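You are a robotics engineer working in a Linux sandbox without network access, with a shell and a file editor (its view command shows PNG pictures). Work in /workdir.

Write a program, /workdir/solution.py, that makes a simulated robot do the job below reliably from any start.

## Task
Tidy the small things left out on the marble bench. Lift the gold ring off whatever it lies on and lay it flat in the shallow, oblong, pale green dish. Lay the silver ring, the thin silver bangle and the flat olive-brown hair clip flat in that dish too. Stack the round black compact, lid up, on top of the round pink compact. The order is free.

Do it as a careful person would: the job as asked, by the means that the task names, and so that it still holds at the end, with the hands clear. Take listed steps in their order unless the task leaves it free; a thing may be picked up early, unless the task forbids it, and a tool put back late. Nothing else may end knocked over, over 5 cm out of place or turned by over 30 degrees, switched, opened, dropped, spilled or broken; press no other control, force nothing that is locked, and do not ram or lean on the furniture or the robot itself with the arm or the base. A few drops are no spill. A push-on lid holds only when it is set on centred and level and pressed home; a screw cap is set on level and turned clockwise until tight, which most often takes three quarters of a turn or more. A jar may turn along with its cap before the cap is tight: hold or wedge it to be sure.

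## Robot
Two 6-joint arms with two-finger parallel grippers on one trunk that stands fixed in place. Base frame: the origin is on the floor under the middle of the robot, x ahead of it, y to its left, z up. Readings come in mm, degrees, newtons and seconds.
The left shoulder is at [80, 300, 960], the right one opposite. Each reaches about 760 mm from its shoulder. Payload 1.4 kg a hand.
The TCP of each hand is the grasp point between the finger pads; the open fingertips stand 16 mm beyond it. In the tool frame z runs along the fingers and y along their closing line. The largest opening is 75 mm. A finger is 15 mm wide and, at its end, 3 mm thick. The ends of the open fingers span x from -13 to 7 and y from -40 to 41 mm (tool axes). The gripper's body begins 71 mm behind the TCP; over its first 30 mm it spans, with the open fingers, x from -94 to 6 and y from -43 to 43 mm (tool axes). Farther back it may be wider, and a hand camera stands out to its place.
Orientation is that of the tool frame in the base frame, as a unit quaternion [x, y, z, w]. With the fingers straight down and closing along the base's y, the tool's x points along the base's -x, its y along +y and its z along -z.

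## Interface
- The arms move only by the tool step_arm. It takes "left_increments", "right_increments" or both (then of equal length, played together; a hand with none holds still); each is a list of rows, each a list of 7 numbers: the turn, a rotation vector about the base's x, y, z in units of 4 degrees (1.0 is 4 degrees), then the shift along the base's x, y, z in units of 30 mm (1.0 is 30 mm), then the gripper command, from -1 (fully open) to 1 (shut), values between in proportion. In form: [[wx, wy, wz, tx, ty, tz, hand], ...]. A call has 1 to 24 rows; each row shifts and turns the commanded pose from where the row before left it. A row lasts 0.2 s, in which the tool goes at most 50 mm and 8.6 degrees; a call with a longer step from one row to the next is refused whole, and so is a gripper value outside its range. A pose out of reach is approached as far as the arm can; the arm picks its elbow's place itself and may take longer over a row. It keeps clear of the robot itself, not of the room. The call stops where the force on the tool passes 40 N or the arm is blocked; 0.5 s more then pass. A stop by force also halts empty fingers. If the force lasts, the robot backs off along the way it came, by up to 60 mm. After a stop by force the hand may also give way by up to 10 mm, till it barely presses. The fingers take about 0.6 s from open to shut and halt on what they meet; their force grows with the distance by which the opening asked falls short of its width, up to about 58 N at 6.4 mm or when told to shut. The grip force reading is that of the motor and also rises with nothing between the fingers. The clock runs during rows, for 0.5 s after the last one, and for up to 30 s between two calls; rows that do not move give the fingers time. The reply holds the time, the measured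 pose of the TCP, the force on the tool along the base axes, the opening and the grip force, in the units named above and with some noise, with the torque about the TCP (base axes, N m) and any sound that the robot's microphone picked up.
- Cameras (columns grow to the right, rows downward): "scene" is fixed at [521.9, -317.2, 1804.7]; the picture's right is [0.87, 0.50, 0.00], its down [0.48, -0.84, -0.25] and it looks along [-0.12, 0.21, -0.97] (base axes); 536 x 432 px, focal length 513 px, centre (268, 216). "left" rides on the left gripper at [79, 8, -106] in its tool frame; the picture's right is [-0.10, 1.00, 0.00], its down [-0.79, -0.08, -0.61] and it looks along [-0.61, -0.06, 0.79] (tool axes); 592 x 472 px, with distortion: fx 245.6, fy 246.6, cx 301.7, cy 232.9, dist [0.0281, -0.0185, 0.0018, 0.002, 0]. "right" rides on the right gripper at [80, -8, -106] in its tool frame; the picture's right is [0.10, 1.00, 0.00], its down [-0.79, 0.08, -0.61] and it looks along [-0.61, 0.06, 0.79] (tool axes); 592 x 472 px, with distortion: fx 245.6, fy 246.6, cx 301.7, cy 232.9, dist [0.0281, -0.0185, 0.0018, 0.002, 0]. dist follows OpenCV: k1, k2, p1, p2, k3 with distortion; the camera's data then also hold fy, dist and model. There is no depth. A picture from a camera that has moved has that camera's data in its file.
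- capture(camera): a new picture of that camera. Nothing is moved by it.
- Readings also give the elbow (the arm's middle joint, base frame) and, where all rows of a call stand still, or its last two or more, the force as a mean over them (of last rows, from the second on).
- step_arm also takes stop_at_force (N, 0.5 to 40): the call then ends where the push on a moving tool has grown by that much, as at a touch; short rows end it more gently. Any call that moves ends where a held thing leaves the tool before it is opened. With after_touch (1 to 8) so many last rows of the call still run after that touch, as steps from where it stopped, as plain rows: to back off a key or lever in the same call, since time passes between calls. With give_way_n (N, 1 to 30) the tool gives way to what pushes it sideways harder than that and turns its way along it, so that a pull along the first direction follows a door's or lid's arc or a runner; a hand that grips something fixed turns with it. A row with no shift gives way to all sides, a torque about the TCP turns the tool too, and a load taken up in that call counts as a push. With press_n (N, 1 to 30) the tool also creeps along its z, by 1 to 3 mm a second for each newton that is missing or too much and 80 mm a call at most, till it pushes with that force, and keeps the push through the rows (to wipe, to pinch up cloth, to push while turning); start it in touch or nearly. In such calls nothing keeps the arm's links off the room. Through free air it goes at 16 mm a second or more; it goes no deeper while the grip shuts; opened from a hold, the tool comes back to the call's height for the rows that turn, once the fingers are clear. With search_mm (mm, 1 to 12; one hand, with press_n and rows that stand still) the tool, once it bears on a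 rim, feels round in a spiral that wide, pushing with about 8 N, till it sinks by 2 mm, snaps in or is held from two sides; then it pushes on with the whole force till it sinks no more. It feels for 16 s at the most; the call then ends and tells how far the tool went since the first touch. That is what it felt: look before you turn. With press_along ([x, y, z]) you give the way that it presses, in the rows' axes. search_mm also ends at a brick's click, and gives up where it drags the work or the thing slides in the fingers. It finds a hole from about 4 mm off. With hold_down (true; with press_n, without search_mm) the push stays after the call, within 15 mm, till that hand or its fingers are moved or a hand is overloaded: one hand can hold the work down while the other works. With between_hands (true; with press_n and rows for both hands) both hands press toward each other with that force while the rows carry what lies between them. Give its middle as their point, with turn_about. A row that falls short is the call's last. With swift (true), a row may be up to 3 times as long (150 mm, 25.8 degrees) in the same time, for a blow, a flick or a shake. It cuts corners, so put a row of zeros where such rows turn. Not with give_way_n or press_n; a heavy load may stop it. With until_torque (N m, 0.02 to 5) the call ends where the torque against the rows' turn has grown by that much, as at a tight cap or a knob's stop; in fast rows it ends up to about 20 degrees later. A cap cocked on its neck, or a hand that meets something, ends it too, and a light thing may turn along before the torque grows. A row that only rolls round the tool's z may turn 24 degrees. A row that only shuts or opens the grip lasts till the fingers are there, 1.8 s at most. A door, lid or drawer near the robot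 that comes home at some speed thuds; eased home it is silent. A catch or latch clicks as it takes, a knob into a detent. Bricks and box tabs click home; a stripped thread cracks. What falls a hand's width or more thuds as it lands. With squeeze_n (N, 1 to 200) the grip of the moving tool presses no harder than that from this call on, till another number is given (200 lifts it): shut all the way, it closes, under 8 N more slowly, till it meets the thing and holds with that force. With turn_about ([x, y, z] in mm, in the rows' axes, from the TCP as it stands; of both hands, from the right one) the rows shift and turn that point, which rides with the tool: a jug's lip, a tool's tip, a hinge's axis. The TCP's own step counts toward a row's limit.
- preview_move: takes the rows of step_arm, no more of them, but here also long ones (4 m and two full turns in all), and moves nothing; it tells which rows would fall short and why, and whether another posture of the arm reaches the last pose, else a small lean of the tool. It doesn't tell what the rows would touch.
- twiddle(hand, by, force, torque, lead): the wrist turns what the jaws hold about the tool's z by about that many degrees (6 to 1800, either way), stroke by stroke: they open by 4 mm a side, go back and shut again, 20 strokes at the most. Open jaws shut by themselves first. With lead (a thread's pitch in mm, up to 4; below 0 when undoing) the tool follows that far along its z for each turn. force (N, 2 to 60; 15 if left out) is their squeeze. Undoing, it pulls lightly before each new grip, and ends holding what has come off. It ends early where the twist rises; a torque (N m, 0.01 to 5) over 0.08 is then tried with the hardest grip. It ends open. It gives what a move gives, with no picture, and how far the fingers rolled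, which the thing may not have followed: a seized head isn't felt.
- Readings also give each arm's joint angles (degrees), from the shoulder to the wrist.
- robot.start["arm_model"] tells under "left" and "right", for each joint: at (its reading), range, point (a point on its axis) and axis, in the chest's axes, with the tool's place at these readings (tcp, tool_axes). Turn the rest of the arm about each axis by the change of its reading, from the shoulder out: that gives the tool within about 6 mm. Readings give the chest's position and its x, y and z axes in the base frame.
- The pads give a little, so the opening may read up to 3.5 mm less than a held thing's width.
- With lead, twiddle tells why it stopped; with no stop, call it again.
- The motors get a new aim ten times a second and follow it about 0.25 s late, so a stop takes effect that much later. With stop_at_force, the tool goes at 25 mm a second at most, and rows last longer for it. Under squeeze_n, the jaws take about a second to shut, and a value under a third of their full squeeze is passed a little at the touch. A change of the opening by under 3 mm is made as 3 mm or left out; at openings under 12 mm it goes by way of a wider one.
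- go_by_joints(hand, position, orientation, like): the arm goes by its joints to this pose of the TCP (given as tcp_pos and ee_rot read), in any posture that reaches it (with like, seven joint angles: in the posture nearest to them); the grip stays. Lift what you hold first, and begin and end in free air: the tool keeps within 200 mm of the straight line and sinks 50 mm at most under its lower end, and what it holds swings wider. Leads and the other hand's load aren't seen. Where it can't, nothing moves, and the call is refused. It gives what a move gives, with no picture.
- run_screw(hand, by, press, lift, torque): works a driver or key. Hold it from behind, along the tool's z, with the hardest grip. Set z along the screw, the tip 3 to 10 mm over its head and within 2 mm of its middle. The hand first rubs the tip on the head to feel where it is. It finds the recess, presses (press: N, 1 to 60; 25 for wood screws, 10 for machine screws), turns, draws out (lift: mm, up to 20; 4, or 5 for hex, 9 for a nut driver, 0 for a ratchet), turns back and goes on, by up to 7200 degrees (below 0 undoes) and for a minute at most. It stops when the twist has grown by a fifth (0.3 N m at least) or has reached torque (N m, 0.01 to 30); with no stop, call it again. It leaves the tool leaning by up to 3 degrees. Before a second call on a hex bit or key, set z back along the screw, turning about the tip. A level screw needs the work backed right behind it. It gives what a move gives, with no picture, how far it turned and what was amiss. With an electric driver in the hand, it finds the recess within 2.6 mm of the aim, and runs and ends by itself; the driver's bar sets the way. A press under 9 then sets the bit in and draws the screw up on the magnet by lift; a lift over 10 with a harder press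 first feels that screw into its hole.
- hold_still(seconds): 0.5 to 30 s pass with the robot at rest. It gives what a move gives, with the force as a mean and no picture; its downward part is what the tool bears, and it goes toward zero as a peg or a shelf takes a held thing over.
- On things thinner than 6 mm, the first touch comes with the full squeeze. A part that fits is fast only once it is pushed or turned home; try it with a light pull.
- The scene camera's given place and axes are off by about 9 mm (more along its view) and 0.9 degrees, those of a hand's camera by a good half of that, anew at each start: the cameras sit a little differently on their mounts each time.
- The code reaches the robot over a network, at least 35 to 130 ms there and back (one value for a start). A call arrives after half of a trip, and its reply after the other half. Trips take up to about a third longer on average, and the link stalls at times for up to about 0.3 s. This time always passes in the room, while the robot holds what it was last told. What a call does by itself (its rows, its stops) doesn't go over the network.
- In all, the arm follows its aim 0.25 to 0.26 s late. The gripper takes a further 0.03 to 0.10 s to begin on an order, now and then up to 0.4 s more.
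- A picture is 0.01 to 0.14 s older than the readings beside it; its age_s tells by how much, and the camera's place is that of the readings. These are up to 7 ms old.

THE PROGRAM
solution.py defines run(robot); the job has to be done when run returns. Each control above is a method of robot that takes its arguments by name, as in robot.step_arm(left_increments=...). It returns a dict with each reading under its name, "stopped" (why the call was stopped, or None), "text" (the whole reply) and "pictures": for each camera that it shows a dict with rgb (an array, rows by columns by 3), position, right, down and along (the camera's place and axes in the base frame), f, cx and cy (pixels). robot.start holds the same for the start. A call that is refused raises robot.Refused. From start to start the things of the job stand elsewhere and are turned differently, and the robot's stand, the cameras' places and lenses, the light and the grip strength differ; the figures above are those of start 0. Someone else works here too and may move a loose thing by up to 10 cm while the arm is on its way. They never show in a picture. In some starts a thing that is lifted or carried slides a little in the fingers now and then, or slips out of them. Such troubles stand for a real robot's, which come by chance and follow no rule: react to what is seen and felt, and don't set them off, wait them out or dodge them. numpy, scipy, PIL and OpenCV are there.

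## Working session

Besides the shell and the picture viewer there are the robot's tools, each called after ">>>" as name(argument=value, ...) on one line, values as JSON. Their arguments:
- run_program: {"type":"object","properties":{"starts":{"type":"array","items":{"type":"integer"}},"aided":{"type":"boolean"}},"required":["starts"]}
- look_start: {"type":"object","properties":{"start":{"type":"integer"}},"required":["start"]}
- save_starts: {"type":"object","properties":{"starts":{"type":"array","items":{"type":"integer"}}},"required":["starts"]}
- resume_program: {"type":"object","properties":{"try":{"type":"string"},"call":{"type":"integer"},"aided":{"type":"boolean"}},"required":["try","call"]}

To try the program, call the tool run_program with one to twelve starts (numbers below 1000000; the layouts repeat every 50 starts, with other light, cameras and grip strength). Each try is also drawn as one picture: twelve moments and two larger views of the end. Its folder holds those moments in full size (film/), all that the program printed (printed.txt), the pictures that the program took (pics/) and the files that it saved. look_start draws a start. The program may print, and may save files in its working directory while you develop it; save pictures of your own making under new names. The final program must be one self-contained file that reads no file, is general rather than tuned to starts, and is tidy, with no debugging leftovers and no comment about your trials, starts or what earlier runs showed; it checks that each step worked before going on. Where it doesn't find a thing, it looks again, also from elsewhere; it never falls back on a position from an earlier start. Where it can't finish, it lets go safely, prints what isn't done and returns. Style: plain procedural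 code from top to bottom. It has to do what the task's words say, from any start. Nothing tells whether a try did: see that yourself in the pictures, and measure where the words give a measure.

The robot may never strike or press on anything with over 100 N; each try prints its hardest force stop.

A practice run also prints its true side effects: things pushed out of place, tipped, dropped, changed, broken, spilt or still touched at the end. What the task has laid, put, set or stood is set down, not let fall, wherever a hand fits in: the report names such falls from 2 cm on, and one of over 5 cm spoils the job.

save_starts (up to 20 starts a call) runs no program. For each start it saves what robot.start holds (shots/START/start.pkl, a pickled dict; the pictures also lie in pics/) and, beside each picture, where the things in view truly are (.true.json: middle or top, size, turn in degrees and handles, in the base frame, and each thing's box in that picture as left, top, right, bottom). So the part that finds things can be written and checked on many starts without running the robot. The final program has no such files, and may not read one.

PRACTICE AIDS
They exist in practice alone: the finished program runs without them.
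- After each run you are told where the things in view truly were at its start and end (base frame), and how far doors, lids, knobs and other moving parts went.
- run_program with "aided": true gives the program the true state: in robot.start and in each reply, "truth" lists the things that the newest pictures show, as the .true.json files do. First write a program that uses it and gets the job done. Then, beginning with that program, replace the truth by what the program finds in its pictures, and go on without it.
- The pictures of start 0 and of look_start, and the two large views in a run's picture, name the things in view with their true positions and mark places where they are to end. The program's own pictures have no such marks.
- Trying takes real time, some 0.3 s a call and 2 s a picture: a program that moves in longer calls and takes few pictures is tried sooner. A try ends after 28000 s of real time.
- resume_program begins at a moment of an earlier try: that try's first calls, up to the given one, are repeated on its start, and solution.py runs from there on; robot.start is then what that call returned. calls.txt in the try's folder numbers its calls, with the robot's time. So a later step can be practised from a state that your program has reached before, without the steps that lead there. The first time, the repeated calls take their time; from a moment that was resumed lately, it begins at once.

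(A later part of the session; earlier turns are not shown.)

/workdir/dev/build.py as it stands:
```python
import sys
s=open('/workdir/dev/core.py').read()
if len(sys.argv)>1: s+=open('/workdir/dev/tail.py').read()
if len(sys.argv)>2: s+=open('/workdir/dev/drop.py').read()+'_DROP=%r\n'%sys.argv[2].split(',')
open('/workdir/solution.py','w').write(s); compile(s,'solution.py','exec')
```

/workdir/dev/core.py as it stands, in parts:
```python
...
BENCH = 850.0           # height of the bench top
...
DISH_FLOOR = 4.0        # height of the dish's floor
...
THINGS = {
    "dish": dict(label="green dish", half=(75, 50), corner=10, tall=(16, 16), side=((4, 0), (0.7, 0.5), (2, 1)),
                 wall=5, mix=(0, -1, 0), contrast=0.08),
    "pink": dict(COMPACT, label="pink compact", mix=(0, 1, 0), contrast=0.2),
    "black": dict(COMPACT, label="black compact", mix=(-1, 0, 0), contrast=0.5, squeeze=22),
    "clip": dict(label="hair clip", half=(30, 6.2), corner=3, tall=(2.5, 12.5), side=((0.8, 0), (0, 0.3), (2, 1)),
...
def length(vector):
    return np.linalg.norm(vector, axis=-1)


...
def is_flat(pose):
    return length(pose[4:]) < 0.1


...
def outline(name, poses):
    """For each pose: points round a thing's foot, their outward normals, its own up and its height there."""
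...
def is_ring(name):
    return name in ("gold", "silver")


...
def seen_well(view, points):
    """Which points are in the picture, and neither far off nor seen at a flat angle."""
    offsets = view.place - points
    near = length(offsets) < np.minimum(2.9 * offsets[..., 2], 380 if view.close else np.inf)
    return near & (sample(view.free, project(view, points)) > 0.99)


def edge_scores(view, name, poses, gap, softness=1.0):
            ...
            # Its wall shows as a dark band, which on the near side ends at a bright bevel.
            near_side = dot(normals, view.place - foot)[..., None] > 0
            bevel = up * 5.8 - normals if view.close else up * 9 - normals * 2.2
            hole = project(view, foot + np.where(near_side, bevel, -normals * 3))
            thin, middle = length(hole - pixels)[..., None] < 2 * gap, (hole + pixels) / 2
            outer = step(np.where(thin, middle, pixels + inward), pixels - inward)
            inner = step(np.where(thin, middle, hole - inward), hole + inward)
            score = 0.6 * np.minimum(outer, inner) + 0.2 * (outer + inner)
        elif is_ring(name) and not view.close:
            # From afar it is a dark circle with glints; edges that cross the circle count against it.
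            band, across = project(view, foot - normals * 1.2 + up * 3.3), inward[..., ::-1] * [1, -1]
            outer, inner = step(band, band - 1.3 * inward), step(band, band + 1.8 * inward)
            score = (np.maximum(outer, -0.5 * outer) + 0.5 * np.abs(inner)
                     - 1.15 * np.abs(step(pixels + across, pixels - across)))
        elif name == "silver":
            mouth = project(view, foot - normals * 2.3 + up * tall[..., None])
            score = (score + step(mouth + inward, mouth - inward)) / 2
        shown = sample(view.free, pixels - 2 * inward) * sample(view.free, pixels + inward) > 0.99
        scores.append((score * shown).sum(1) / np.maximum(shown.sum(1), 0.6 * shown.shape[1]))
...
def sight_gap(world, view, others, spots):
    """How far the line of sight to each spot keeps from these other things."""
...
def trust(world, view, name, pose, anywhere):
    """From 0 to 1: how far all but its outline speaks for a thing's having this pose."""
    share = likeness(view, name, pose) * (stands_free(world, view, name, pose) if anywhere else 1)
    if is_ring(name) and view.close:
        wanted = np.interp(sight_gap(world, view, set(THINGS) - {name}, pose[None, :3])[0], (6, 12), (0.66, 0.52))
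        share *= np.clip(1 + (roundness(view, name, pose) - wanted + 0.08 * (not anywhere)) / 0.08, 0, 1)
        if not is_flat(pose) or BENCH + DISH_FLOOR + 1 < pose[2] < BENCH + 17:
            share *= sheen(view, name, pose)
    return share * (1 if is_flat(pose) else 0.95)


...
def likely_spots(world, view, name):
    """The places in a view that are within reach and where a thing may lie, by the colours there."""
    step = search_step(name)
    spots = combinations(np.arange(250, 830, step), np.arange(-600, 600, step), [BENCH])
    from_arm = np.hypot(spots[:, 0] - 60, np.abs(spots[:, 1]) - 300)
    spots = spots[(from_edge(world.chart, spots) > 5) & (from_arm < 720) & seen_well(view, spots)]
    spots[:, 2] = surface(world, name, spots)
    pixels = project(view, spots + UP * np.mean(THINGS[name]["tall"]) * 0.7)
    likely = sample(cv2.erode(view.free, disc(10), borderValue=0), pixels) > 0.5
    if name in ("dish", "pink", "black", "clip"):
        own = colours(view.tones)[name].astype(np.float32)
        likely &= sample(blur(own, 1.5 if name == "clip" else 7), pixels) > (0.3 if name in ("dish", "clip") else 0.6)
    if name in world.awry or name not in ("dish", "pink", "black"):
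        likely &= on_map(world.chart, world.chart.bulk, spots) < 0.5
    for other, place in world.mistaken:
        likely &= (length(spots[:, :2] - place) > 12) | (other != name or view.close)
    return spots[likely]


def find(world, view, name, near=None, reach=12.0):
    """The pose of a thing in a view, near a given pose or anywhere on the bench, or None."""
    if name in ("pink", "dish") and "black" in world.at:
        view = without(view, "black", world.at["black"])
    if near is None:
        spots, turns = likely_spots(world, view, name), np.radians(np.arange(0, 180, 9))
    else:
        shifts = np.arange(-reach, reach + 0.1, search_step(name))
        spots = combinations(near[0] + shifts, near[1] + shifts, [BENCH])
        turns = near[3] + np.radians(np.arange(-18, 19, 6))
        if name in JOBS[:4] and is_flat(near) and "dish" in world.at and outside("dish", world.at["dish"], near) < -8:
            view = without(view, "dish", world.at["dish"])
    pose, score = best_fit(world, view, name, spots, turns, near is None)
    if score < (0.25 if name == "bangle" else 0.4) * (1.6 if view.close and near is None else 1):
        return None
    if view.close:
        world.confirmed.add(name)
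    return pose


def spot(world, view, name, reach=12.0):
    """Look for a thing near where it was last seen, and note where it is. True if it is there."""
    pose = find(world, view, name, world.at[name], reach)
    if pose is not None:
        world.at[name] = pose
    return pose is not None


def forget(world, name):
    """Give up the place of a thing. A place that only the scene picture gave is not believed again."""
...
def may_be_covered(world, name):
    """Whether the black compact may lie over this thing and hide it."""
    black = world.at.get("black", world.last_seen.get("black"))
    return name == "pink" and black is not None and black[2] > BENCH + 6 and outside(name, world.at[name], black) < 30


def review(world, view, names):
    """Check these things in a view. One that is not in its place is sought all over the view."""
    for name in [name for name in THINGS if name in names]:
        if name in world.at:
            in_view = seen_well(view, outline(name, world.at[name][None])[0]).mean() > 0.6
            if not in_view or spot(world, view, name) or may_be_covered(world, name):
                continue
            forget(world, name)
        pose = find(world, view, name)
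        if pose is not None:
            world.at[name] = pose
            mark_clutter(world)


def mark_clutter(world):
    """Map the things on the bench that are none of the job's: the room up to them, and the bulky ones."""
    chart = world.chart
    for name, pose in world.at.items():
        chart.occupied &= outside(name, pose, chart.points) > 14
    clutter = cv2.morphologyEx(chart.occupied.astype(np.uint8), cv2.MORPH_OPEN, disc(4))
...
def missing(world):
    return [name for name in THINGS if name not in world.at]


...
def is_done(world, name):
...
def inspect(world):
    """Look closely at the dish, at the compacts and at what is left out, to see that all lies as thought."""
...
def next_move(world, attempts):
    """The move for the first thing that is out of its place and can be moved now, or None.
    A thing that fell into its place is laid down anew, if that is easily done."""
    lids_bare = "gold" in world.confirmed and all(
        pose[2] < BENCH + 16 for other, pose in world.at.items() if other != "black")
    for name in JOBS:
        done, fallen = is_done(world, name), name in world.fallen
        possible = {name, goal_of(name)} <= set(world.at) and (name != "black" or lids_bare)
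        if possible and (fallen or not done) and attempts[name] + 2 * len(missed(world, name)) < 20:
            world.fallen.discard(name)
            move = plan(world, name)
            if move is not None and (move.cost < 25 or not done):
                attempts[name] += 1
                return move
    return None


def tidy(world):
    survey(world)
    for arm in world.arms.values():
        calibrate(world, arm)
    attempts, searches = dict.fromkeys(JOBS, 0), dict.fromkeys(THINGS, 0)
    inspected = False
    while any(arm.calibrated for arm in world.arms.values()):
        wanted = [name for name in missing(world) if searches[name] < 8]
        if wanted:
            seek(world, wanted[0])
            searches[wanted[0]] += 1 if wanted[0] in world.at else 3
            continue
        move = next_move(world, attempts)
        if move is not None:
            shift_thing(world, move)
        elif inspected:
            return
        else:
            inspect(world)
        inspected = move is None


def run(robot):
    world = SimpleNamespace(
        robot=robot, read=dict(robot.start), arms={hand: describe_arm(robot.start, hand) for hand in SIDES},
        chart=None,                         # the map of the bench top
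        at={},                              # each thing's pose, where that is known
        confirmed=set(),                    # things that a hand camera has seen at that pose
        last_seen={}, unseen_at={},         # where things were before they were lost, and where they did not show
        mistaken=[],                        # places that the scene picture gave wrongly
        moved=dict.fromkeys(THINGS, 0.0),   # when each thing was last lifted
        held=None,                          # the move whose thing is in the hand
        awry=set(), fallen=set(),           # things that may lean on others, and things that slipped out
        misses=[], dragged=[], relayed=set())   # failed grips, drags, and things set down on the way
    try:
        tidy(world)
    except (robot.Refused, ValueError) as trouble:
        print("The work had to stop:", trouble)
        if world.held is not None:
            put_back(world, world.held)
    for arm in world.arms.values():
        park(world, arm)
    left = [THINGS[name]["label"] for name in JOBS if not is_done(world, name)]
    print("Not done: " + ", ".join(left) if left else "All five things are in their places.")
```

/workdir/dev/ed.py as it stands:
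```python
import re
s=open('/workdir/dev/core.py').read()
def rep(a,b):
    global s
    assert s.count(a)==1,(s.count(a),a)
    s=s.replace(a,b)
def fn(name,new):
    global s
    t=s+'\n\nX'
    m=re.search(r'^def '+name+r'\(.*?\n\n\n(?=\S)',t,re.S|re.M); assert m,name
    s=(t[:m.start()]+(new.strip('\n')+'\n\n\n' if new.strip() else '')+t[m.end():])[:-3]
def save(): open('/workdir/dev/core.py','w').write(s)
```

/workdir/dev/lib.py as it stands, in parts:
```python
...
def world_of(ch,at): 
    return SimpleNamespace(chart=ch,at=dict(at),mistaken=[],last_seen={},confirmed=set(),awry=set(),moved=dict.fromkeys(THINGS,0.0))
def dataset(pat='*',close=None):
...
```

View /workdir/v/a.png

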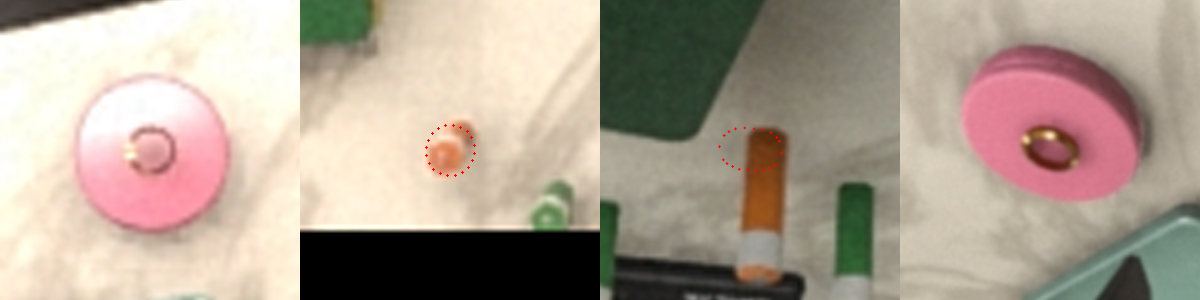

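```bash
cd /workdir/dev; cat > p.py <<'E'
from ed import *
fn('review','''def review(world, view, names):
    """Check these things in a view. One that is not in its place, or not yet confirmed there,
    is sought all over the view."""
    def is_gone(name):
        in_view = seen_well(view, outline(name, world.at[name][None])[0]).mean() > 0.6
        return in_view and not spot(world, view, name) and not may_be_covered(world, name)

    for name in [name for name in THINGS if name in names]:
        if name in world.confirmed:
            if not is_gone(name):
                continue
            forget(world, name)
        pose = find(world, view, name)
        if pose is not None:
            world.at[name] = pose
            mark_clutter(world)
        elif name in world.at and is_gone(name):
            forget(world, name)
''')
rep('''    for other, place in world.mistaken:
        likely &= (length(spots[:, :2] - place) > 12) | (other != name or view.close)
''','''    if name == "gold" and name not in world.last_seen and not view.close:
        likely &= spots[:, 2] > BENCH       # to begin with, it lies on something
    for other, place in world.beyond_reach + ([] if view.close else world.mistaken):
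        likely &= (length(spots[:, :2] - place) > 15) | (other != name)
''')
rep('''    lids_bare = "gold" in world.confirmed and all(
        pose[2] < BENCH + 16 for other, pose in world.at.items() if other != "black")
''','''    lids_bare = (world.moved["gold"] or is_done(world, "gold")) and all(
        pose[2] < BENCH + 16 for other, pose in world.at.items() if other != "black")
''')
rep('''                attempts[name] += 1
                return move
''','''                attempts[name] += 1
                return move
            if move is None and not done and not world.moved[name]:
                world.beyond_reach.append((name, world.at[name][:2]))
                forget(world, name)
''')
rep('''    A thing that fell into its place is laid down anew, if that is easily done."""''',
'''    A thing that fell into its place is laid down anew, if that is easily done.
    What no arm can take is held to be a look-alike, so that the thing is sought elsewhere."""''')
rep('''        elif inspected:
            return
        else:
            inspect(world)
        inspected = move is None
''','''        elif inspected and all(searches[name] >= 8 for name in missing(world)):
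            return
        else:
            inspect(world)
        inspected = move is None
''')
rep('''        mistaken=[],                        # places that the scene picture gave wrongly
''','''        mistaken=[], beyond_reach=[],       # places that the scene picture gave wrongly, and those of no use
''')
save()
E
python3 p.py; sed -i 's/mistaken=\[\],last_seen/mistaken=[],beyond_reach=[],last_seen/' lib.py; grep -n "mistaken" *.py | grep -v "^core\|^p.py" | cut -c1-140; cat e5.py | head -30; ls ../v/ds | wc -l
```

```text
e1.py:8:    w=SimpleNamespace(robot=SimpleNamespace(capture=lambda camera:s),read=dict(s),chart=None,at={},held=None,misses=[],mistaken=[],r
lib.py:24:    return SimpleNamespace(chart=ch,at=dict(at),mistaken=[],beyond_reach=[],last_seen={},confirmed=set(),awry=set(),moved=dict.fro
sc.py:7:    v=view_of(s['pictures']['scene']); ch=make_map(v); w=SimpleNamespace(chart=ch,at={},mistaken=[])
# whole-view search in labelled hand views: e5.py names stride out [pattern]
from lib import *
cv2.setNumThreads(1)
names=sys.argv[1].split(','); R={n:[] for n in names}; bad=[]; tu=np.radians(np.arange(0,180,9))
for k,(w,d) in enumerate(dataset(sys.argv[4] if len(sys.argv)>4 else '*',True)):
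    if k%int(sys.argv[2]) or d['tips'][2]<910: continue
    v0=prep(w.chart,d); w.confirmed=set(THINGS)
    for n in names:
        if n not in w.at: continue
        w.at={k:q for k,q in d['true'].items() if d['tilt'].get(k,0)%180<6 or k==n}
        v=without(v0,'black',w.at['black']) if n in('pink','dish') and 'black' in w.at else v0
        t=w.at[n]; sp=likely_spots(w,v,n); near=length(sp[:,:2]-t[:2])<(75 if n=='clip' else max(15,THINGS[n]['half'][0]))
        well=n in d['shown'] and d['tilt'][n]<6 and seen_well(v0,outline(n,t[None])[0]).mean()>.8
        (p,s),(q,f)=best_fit(w,v,n,sp[near],tu,True),best_fit(w,v,n,sp[~near],tu,True)
        e=np.nan if p is None else length(p[:2]-t[:2]); R[n].append((s if well else np.nan,f,e if well else np.nan)); tag=f"{d['run'][1:3]}_{d['run'][9:]}:{d['no']} {n}"
        if well and (s<.4 or e>5): bad.append(thumb(d,t,n,tag+' T',f"s{s:.2f} e{e:.0f} l{likeness(v,n,t):.1f} f{stands_free(w,v,n,t):.1f}"))
        if f>.45 and q is not None: bad.append(thumb(d,q,n,tag+' F',f"FALSE {f:.2f}"))
for n,r in R.items():
    r=np.array(r); print(n,len(r),np.isfinite(r[:,0]).sum(),'true 0/10/25/50',np.round(np.nanpercentile(r[:,0],[0,10,25,50]),2),'false 50/90/max',np.round(np.percentile(r[:,1],[50,90,100]),2),'err',np.round(np.nanpercentile(r[:,2],[50,90,100]),1))
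print(len(bad)); sheet(bad,30,10,sys.argv[3])
47
```

```bash
cd /workdir; python3 dev/ds.py $(cd runs; ls -d 027_*) >/dev/null 2>&1; cd dev; (timeout 550 python3 e5.py gold,silver,pink 3 /workdir/v/b.png '027*' > /tmp/e5a.txt 2>&1 &); timeout 550 python3 e5.py clip,bangle,black,dish 3 /workdir/v/c.png '027*'; sleep 5; cat /tmp/e5a.txt
```

```text
clip 75 48 true 0/10/25/50 [0.58 0.92 1.07 1.19] false 50/90/max [0.15 0.15 0.6 ] err [ 1.   3.6 22.1]
bangle 75 50 true 0/10/25/50 [0.29 0.46 0.55 0.66] false 50/90/max [0.25 0.31 0.49] err [ 0.9  2.5 26.4]
black 73 31 true 0/10/25/50 [0.26 0.78 0.86 0.92] false 50/90/max [0.15 0.15 0.21] err [ 0.6  1.8 13.9]
dish 72 32 true 0/10/25/50 [0.78 0.87 0.89 0.93] false 50/90/max [0.26 0.39 0.51] err [0.7 1.3 2.5]
15
gold 75 54 true 0/10/25/50 [0.15 0.66 0.97 0.99] false 50/90/max [0.15 0.55 0.91] err [0.7 1.4 2. ]
silver 75 45 true 0/10/25/50 [0.48 0.67 0.72 0.79] false 50/90/max [0.36 0.63 0.73] err [0.7 1.3 1.8]
pink 75 40 true 0/10/25/50 [0.15 0.15 0.23 0.94] false 50/90/max [0.15 0.15 0.18] err [0.6 1.2 4.1]
53
```

View /workdir/v/b.png

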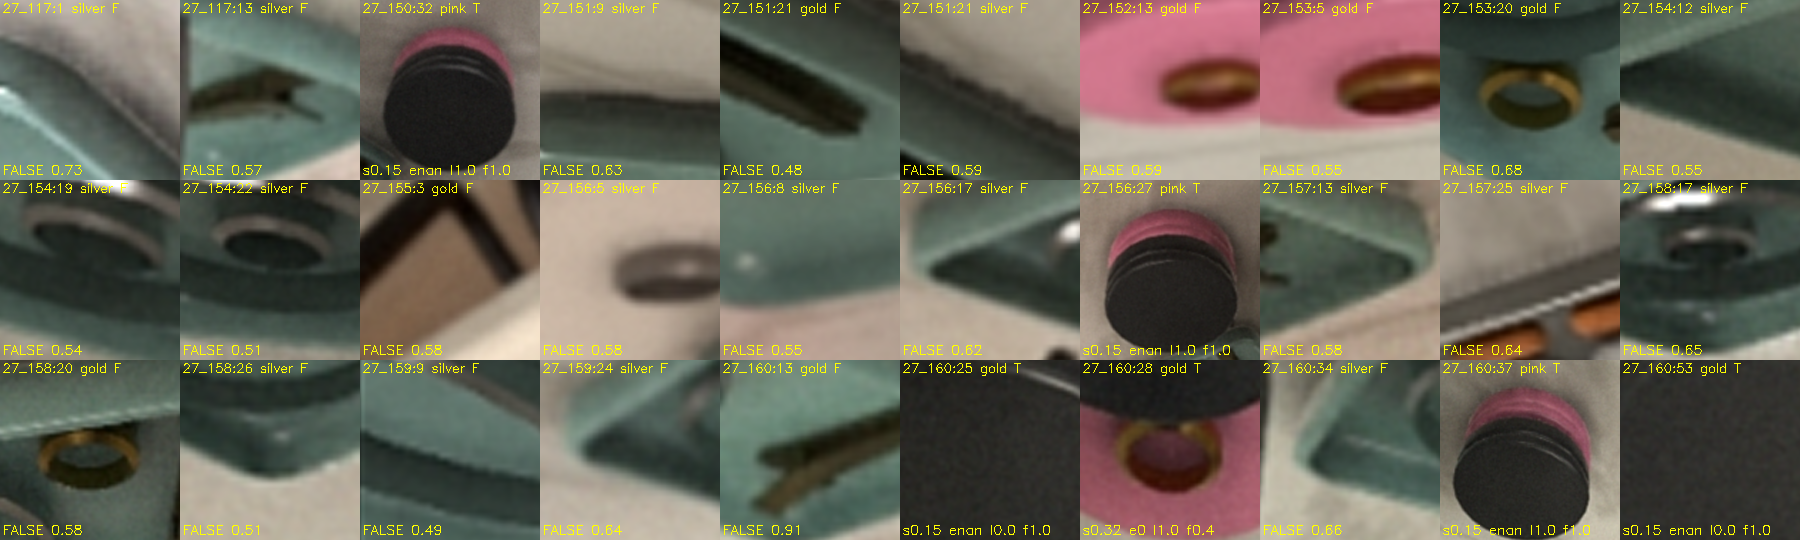

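```bash
cd /workdir/dev; cat > p.py <<'E'
from ed import *
rep('''    if is_ring(name) and not view.close:
        return sight_gap(world, view, others, poses[:, :3]) > 9
''','''    untouched = anywhere and not world.moved[name] and name not in world.awry
    if is_ring(name) and (untouched or not view.close):
        return sight_gap(world, view, others, poses[:, :3]) > 9
''')
save()
E
python3 p.py; sed -e "s/if k%int(sys.argv\[2\]) or d\['tips'\]\[2\]<910: continue/if d['no'] not in (2,4) or d['tips'][2]<950: continue/" -e "s/if f>.45/if f>(.33 if n=='bangle' else .5)/" e5.py > e9.py; (timeout 560 python3 e9.py gold,silver 1 /workdir/v/b.png '*' > /tmp/e5a.txt 2>&1 &); timeout 560 python3 e9.py clip,bangle,black,dish,pink 1 /workdir/v/c.png '*'; sleep 5; cat /tmp/e5a.txt
```

```text
clip 118 36 true 0/10/25/50 [1.15 1.2  1.26 1.28] false 50/90/max [0.15 0.15 0.54] err [0.6 1.4 2.2]
bangle 118 28 true 0/10/25/50 [0.47 0.54 0.56 0.71] false 50/90/max [0.26 0.33 0.41] err [0.8 1.8 2.3]
black 118 48 true 0/10/25/50 [0.82 0.9  0.94 0.96] false 50/90/max [0.15 0.15 0.15] err [0.5 1.  3. ]
dish 118 13 true 0/10/25/50 [0.33 0.35 0.97 0.98] false 50/90/max [0.2  0.35 0.46] err [ 0.7 46.6 72.8]
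pink 118 109 true 0/10/25/50 [0.91 0.94 0.95 0.96] false 50/90/max [0.15 0.15 0.15] err [0.5 0.9 2.2]
19
gold 118 110 true 0/10/25/50 [0.94 0.99 0.99 0.99] false 50/90/max [0.15 0.43 0.77] err [0.5 1.1 1.7]
silver 118 54 true 0/10/25/50 [0.42 0.56 0.61 0.74] false 50/90/max [0.23 0.41 0.55] err [ 0.6  1.8 10.7]
12
```

```bash
cd /workdir; python3 -c "
import cv2,numpy as np
a,b=cv2.imread('v/b.png'),cv2.imread('v/c.png'); cv2.imwrite('v/a.png',np.vstack([a,b]))"
```

```text
(no output)
```

View /workdir/v/a.png

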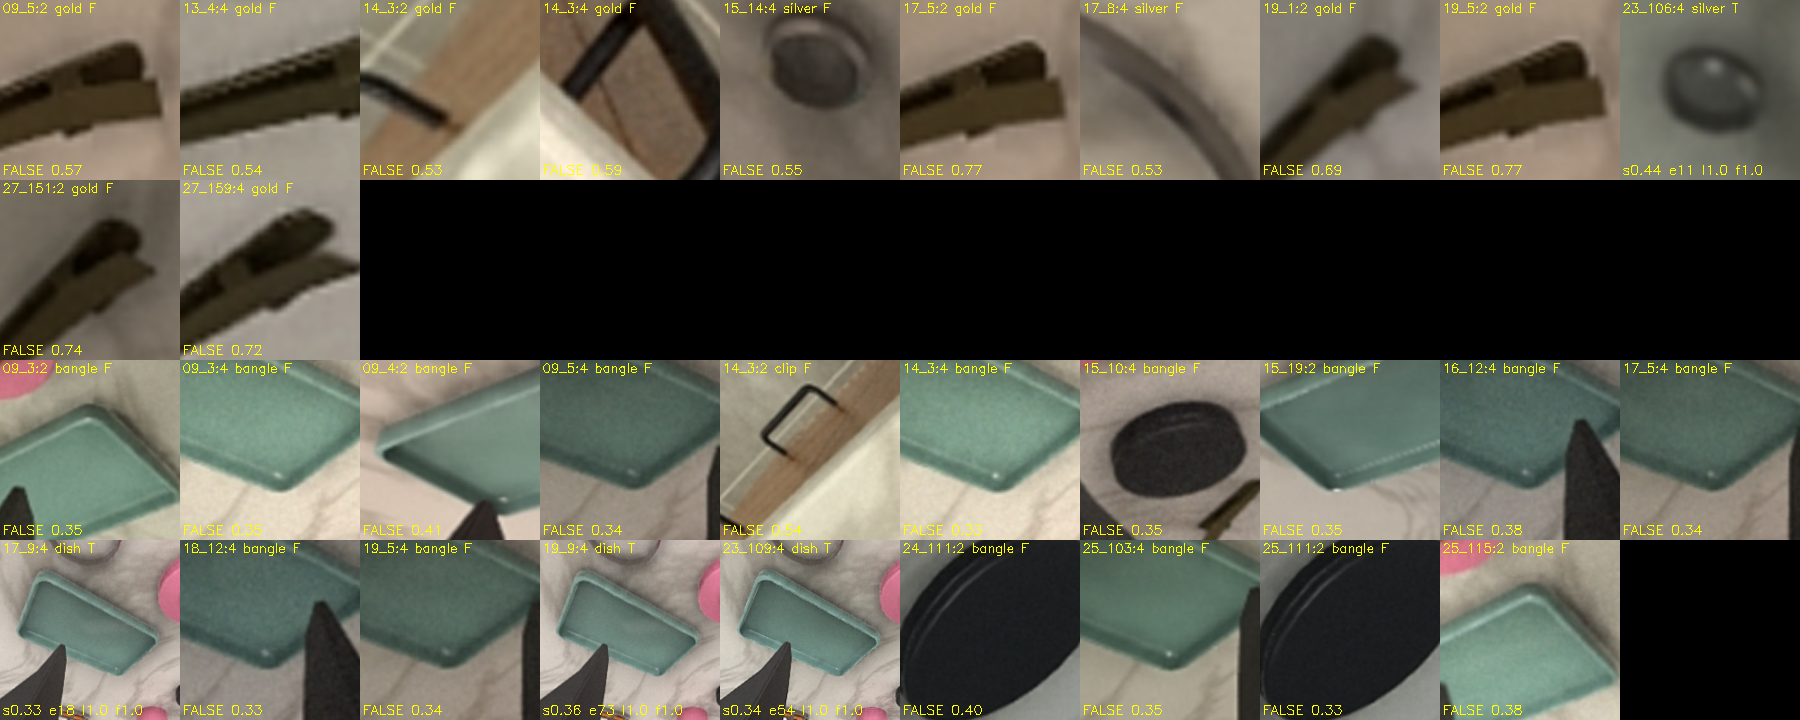

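```bash
cd /workdir/dev; cat > p.py <<'E'
from ed import *
rep('''    if score < (0.25 if name == "bangle" else 0.4) * (1.6 if view.close and near is None else 1):
''','''    strictness = 1 if near is not None or not view.close else 2.1 if name in world.at else 1.6
    if score < (0.25 if name == "bangle" else 0.4) * strictness:
''')
rep('''        wanted = np.interp(sight_gap(world, view, set(THINGS) - {name}, pose[None, :3])[0], (6, 12), (0.66, 0.52))
''','''        gap = sight_gap(world, view, set(THINGS) - {name}, pose[None, :3])[0]
        wanted = np.interp(gap, (6, 12), (0.66, 0.52))
''')
rep('''        if not is_flat(pose) or BENCH + DISH_FLOOR + 1 < pose[2] < BENCH + 17:
''','''        if (anywhere and gap < 20) or not is_flat(pose) or BENCH + DISH_FLOOR + 1 < pose[2] < BENCH + 17:
''')
save()
E
python3 p.py; sed -i "s/v0=prep(w.chart,d); w.confirmed=set(THINGS)/v0=prep(w.chart,d); w.confirmed=set(THINGS); w.moved=dict.fromkeys(THINGS,1.0)/" e5.py; (timeout 560 python3 e9.py gold,silver 1 /workdir/v/b.png '*' > /tmp/e5a.txt 2>&1 &); timeout 560 python3 e5.py gold,silver 3 /workdir/v/c.png '027*'; sleep 45; cat /tmp/e5a.txt
```

```text
gold 75 54 true 0/10/25/50 [0.15 0.15 0.87 0.99] false 50/90/max [0.15 0.54 0.72] err [0.7 1.3 2. ]
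silver 75 45 true 0/10/25/50 [0.48 0.6  0.72 0.78] false 50/90/max [0.28 0.58 0.73] err [0.7 1.3 1.8]
32
gold 118 110 true 0/10/25/50 [0.94 0.99 0.99 0.99] false 50/90/max [0.15 0.43 0.77] err [0.5 1.1 1.7]
silver 118 54 true 0/10/25/50 [0.42 0.56 0.61 0.74] false 50/90/max [0.22 0.41 0.55] err [ 0.6  1.8 10.7]
12
```

```bash
cd /workdir/dev; cat > p.py <<'E'
from ed import *
rep('''        if (anywhere and gap < 20) or not is_flat(pose) or BENCH''','''        if not is_flat(pose) or BENCH''')
rep('''    """The pose of a thing in a view, near a given pose or anywhere on the bench, or None."""''',
'''    """The pose of a thing in a view, near a given pose or anywhere on the bench, or None.
    A search all over a hand picture asks for a better fit, the more so if the thing already has a place."""''')
save()
E
python3 p.py; cd ..; awk 'length>120{print FILENAME": "FNR}' dev/core.py; cp dev/core.py bak/core13.py; python3 dev/build.py dev
```

```text
(no output)
```

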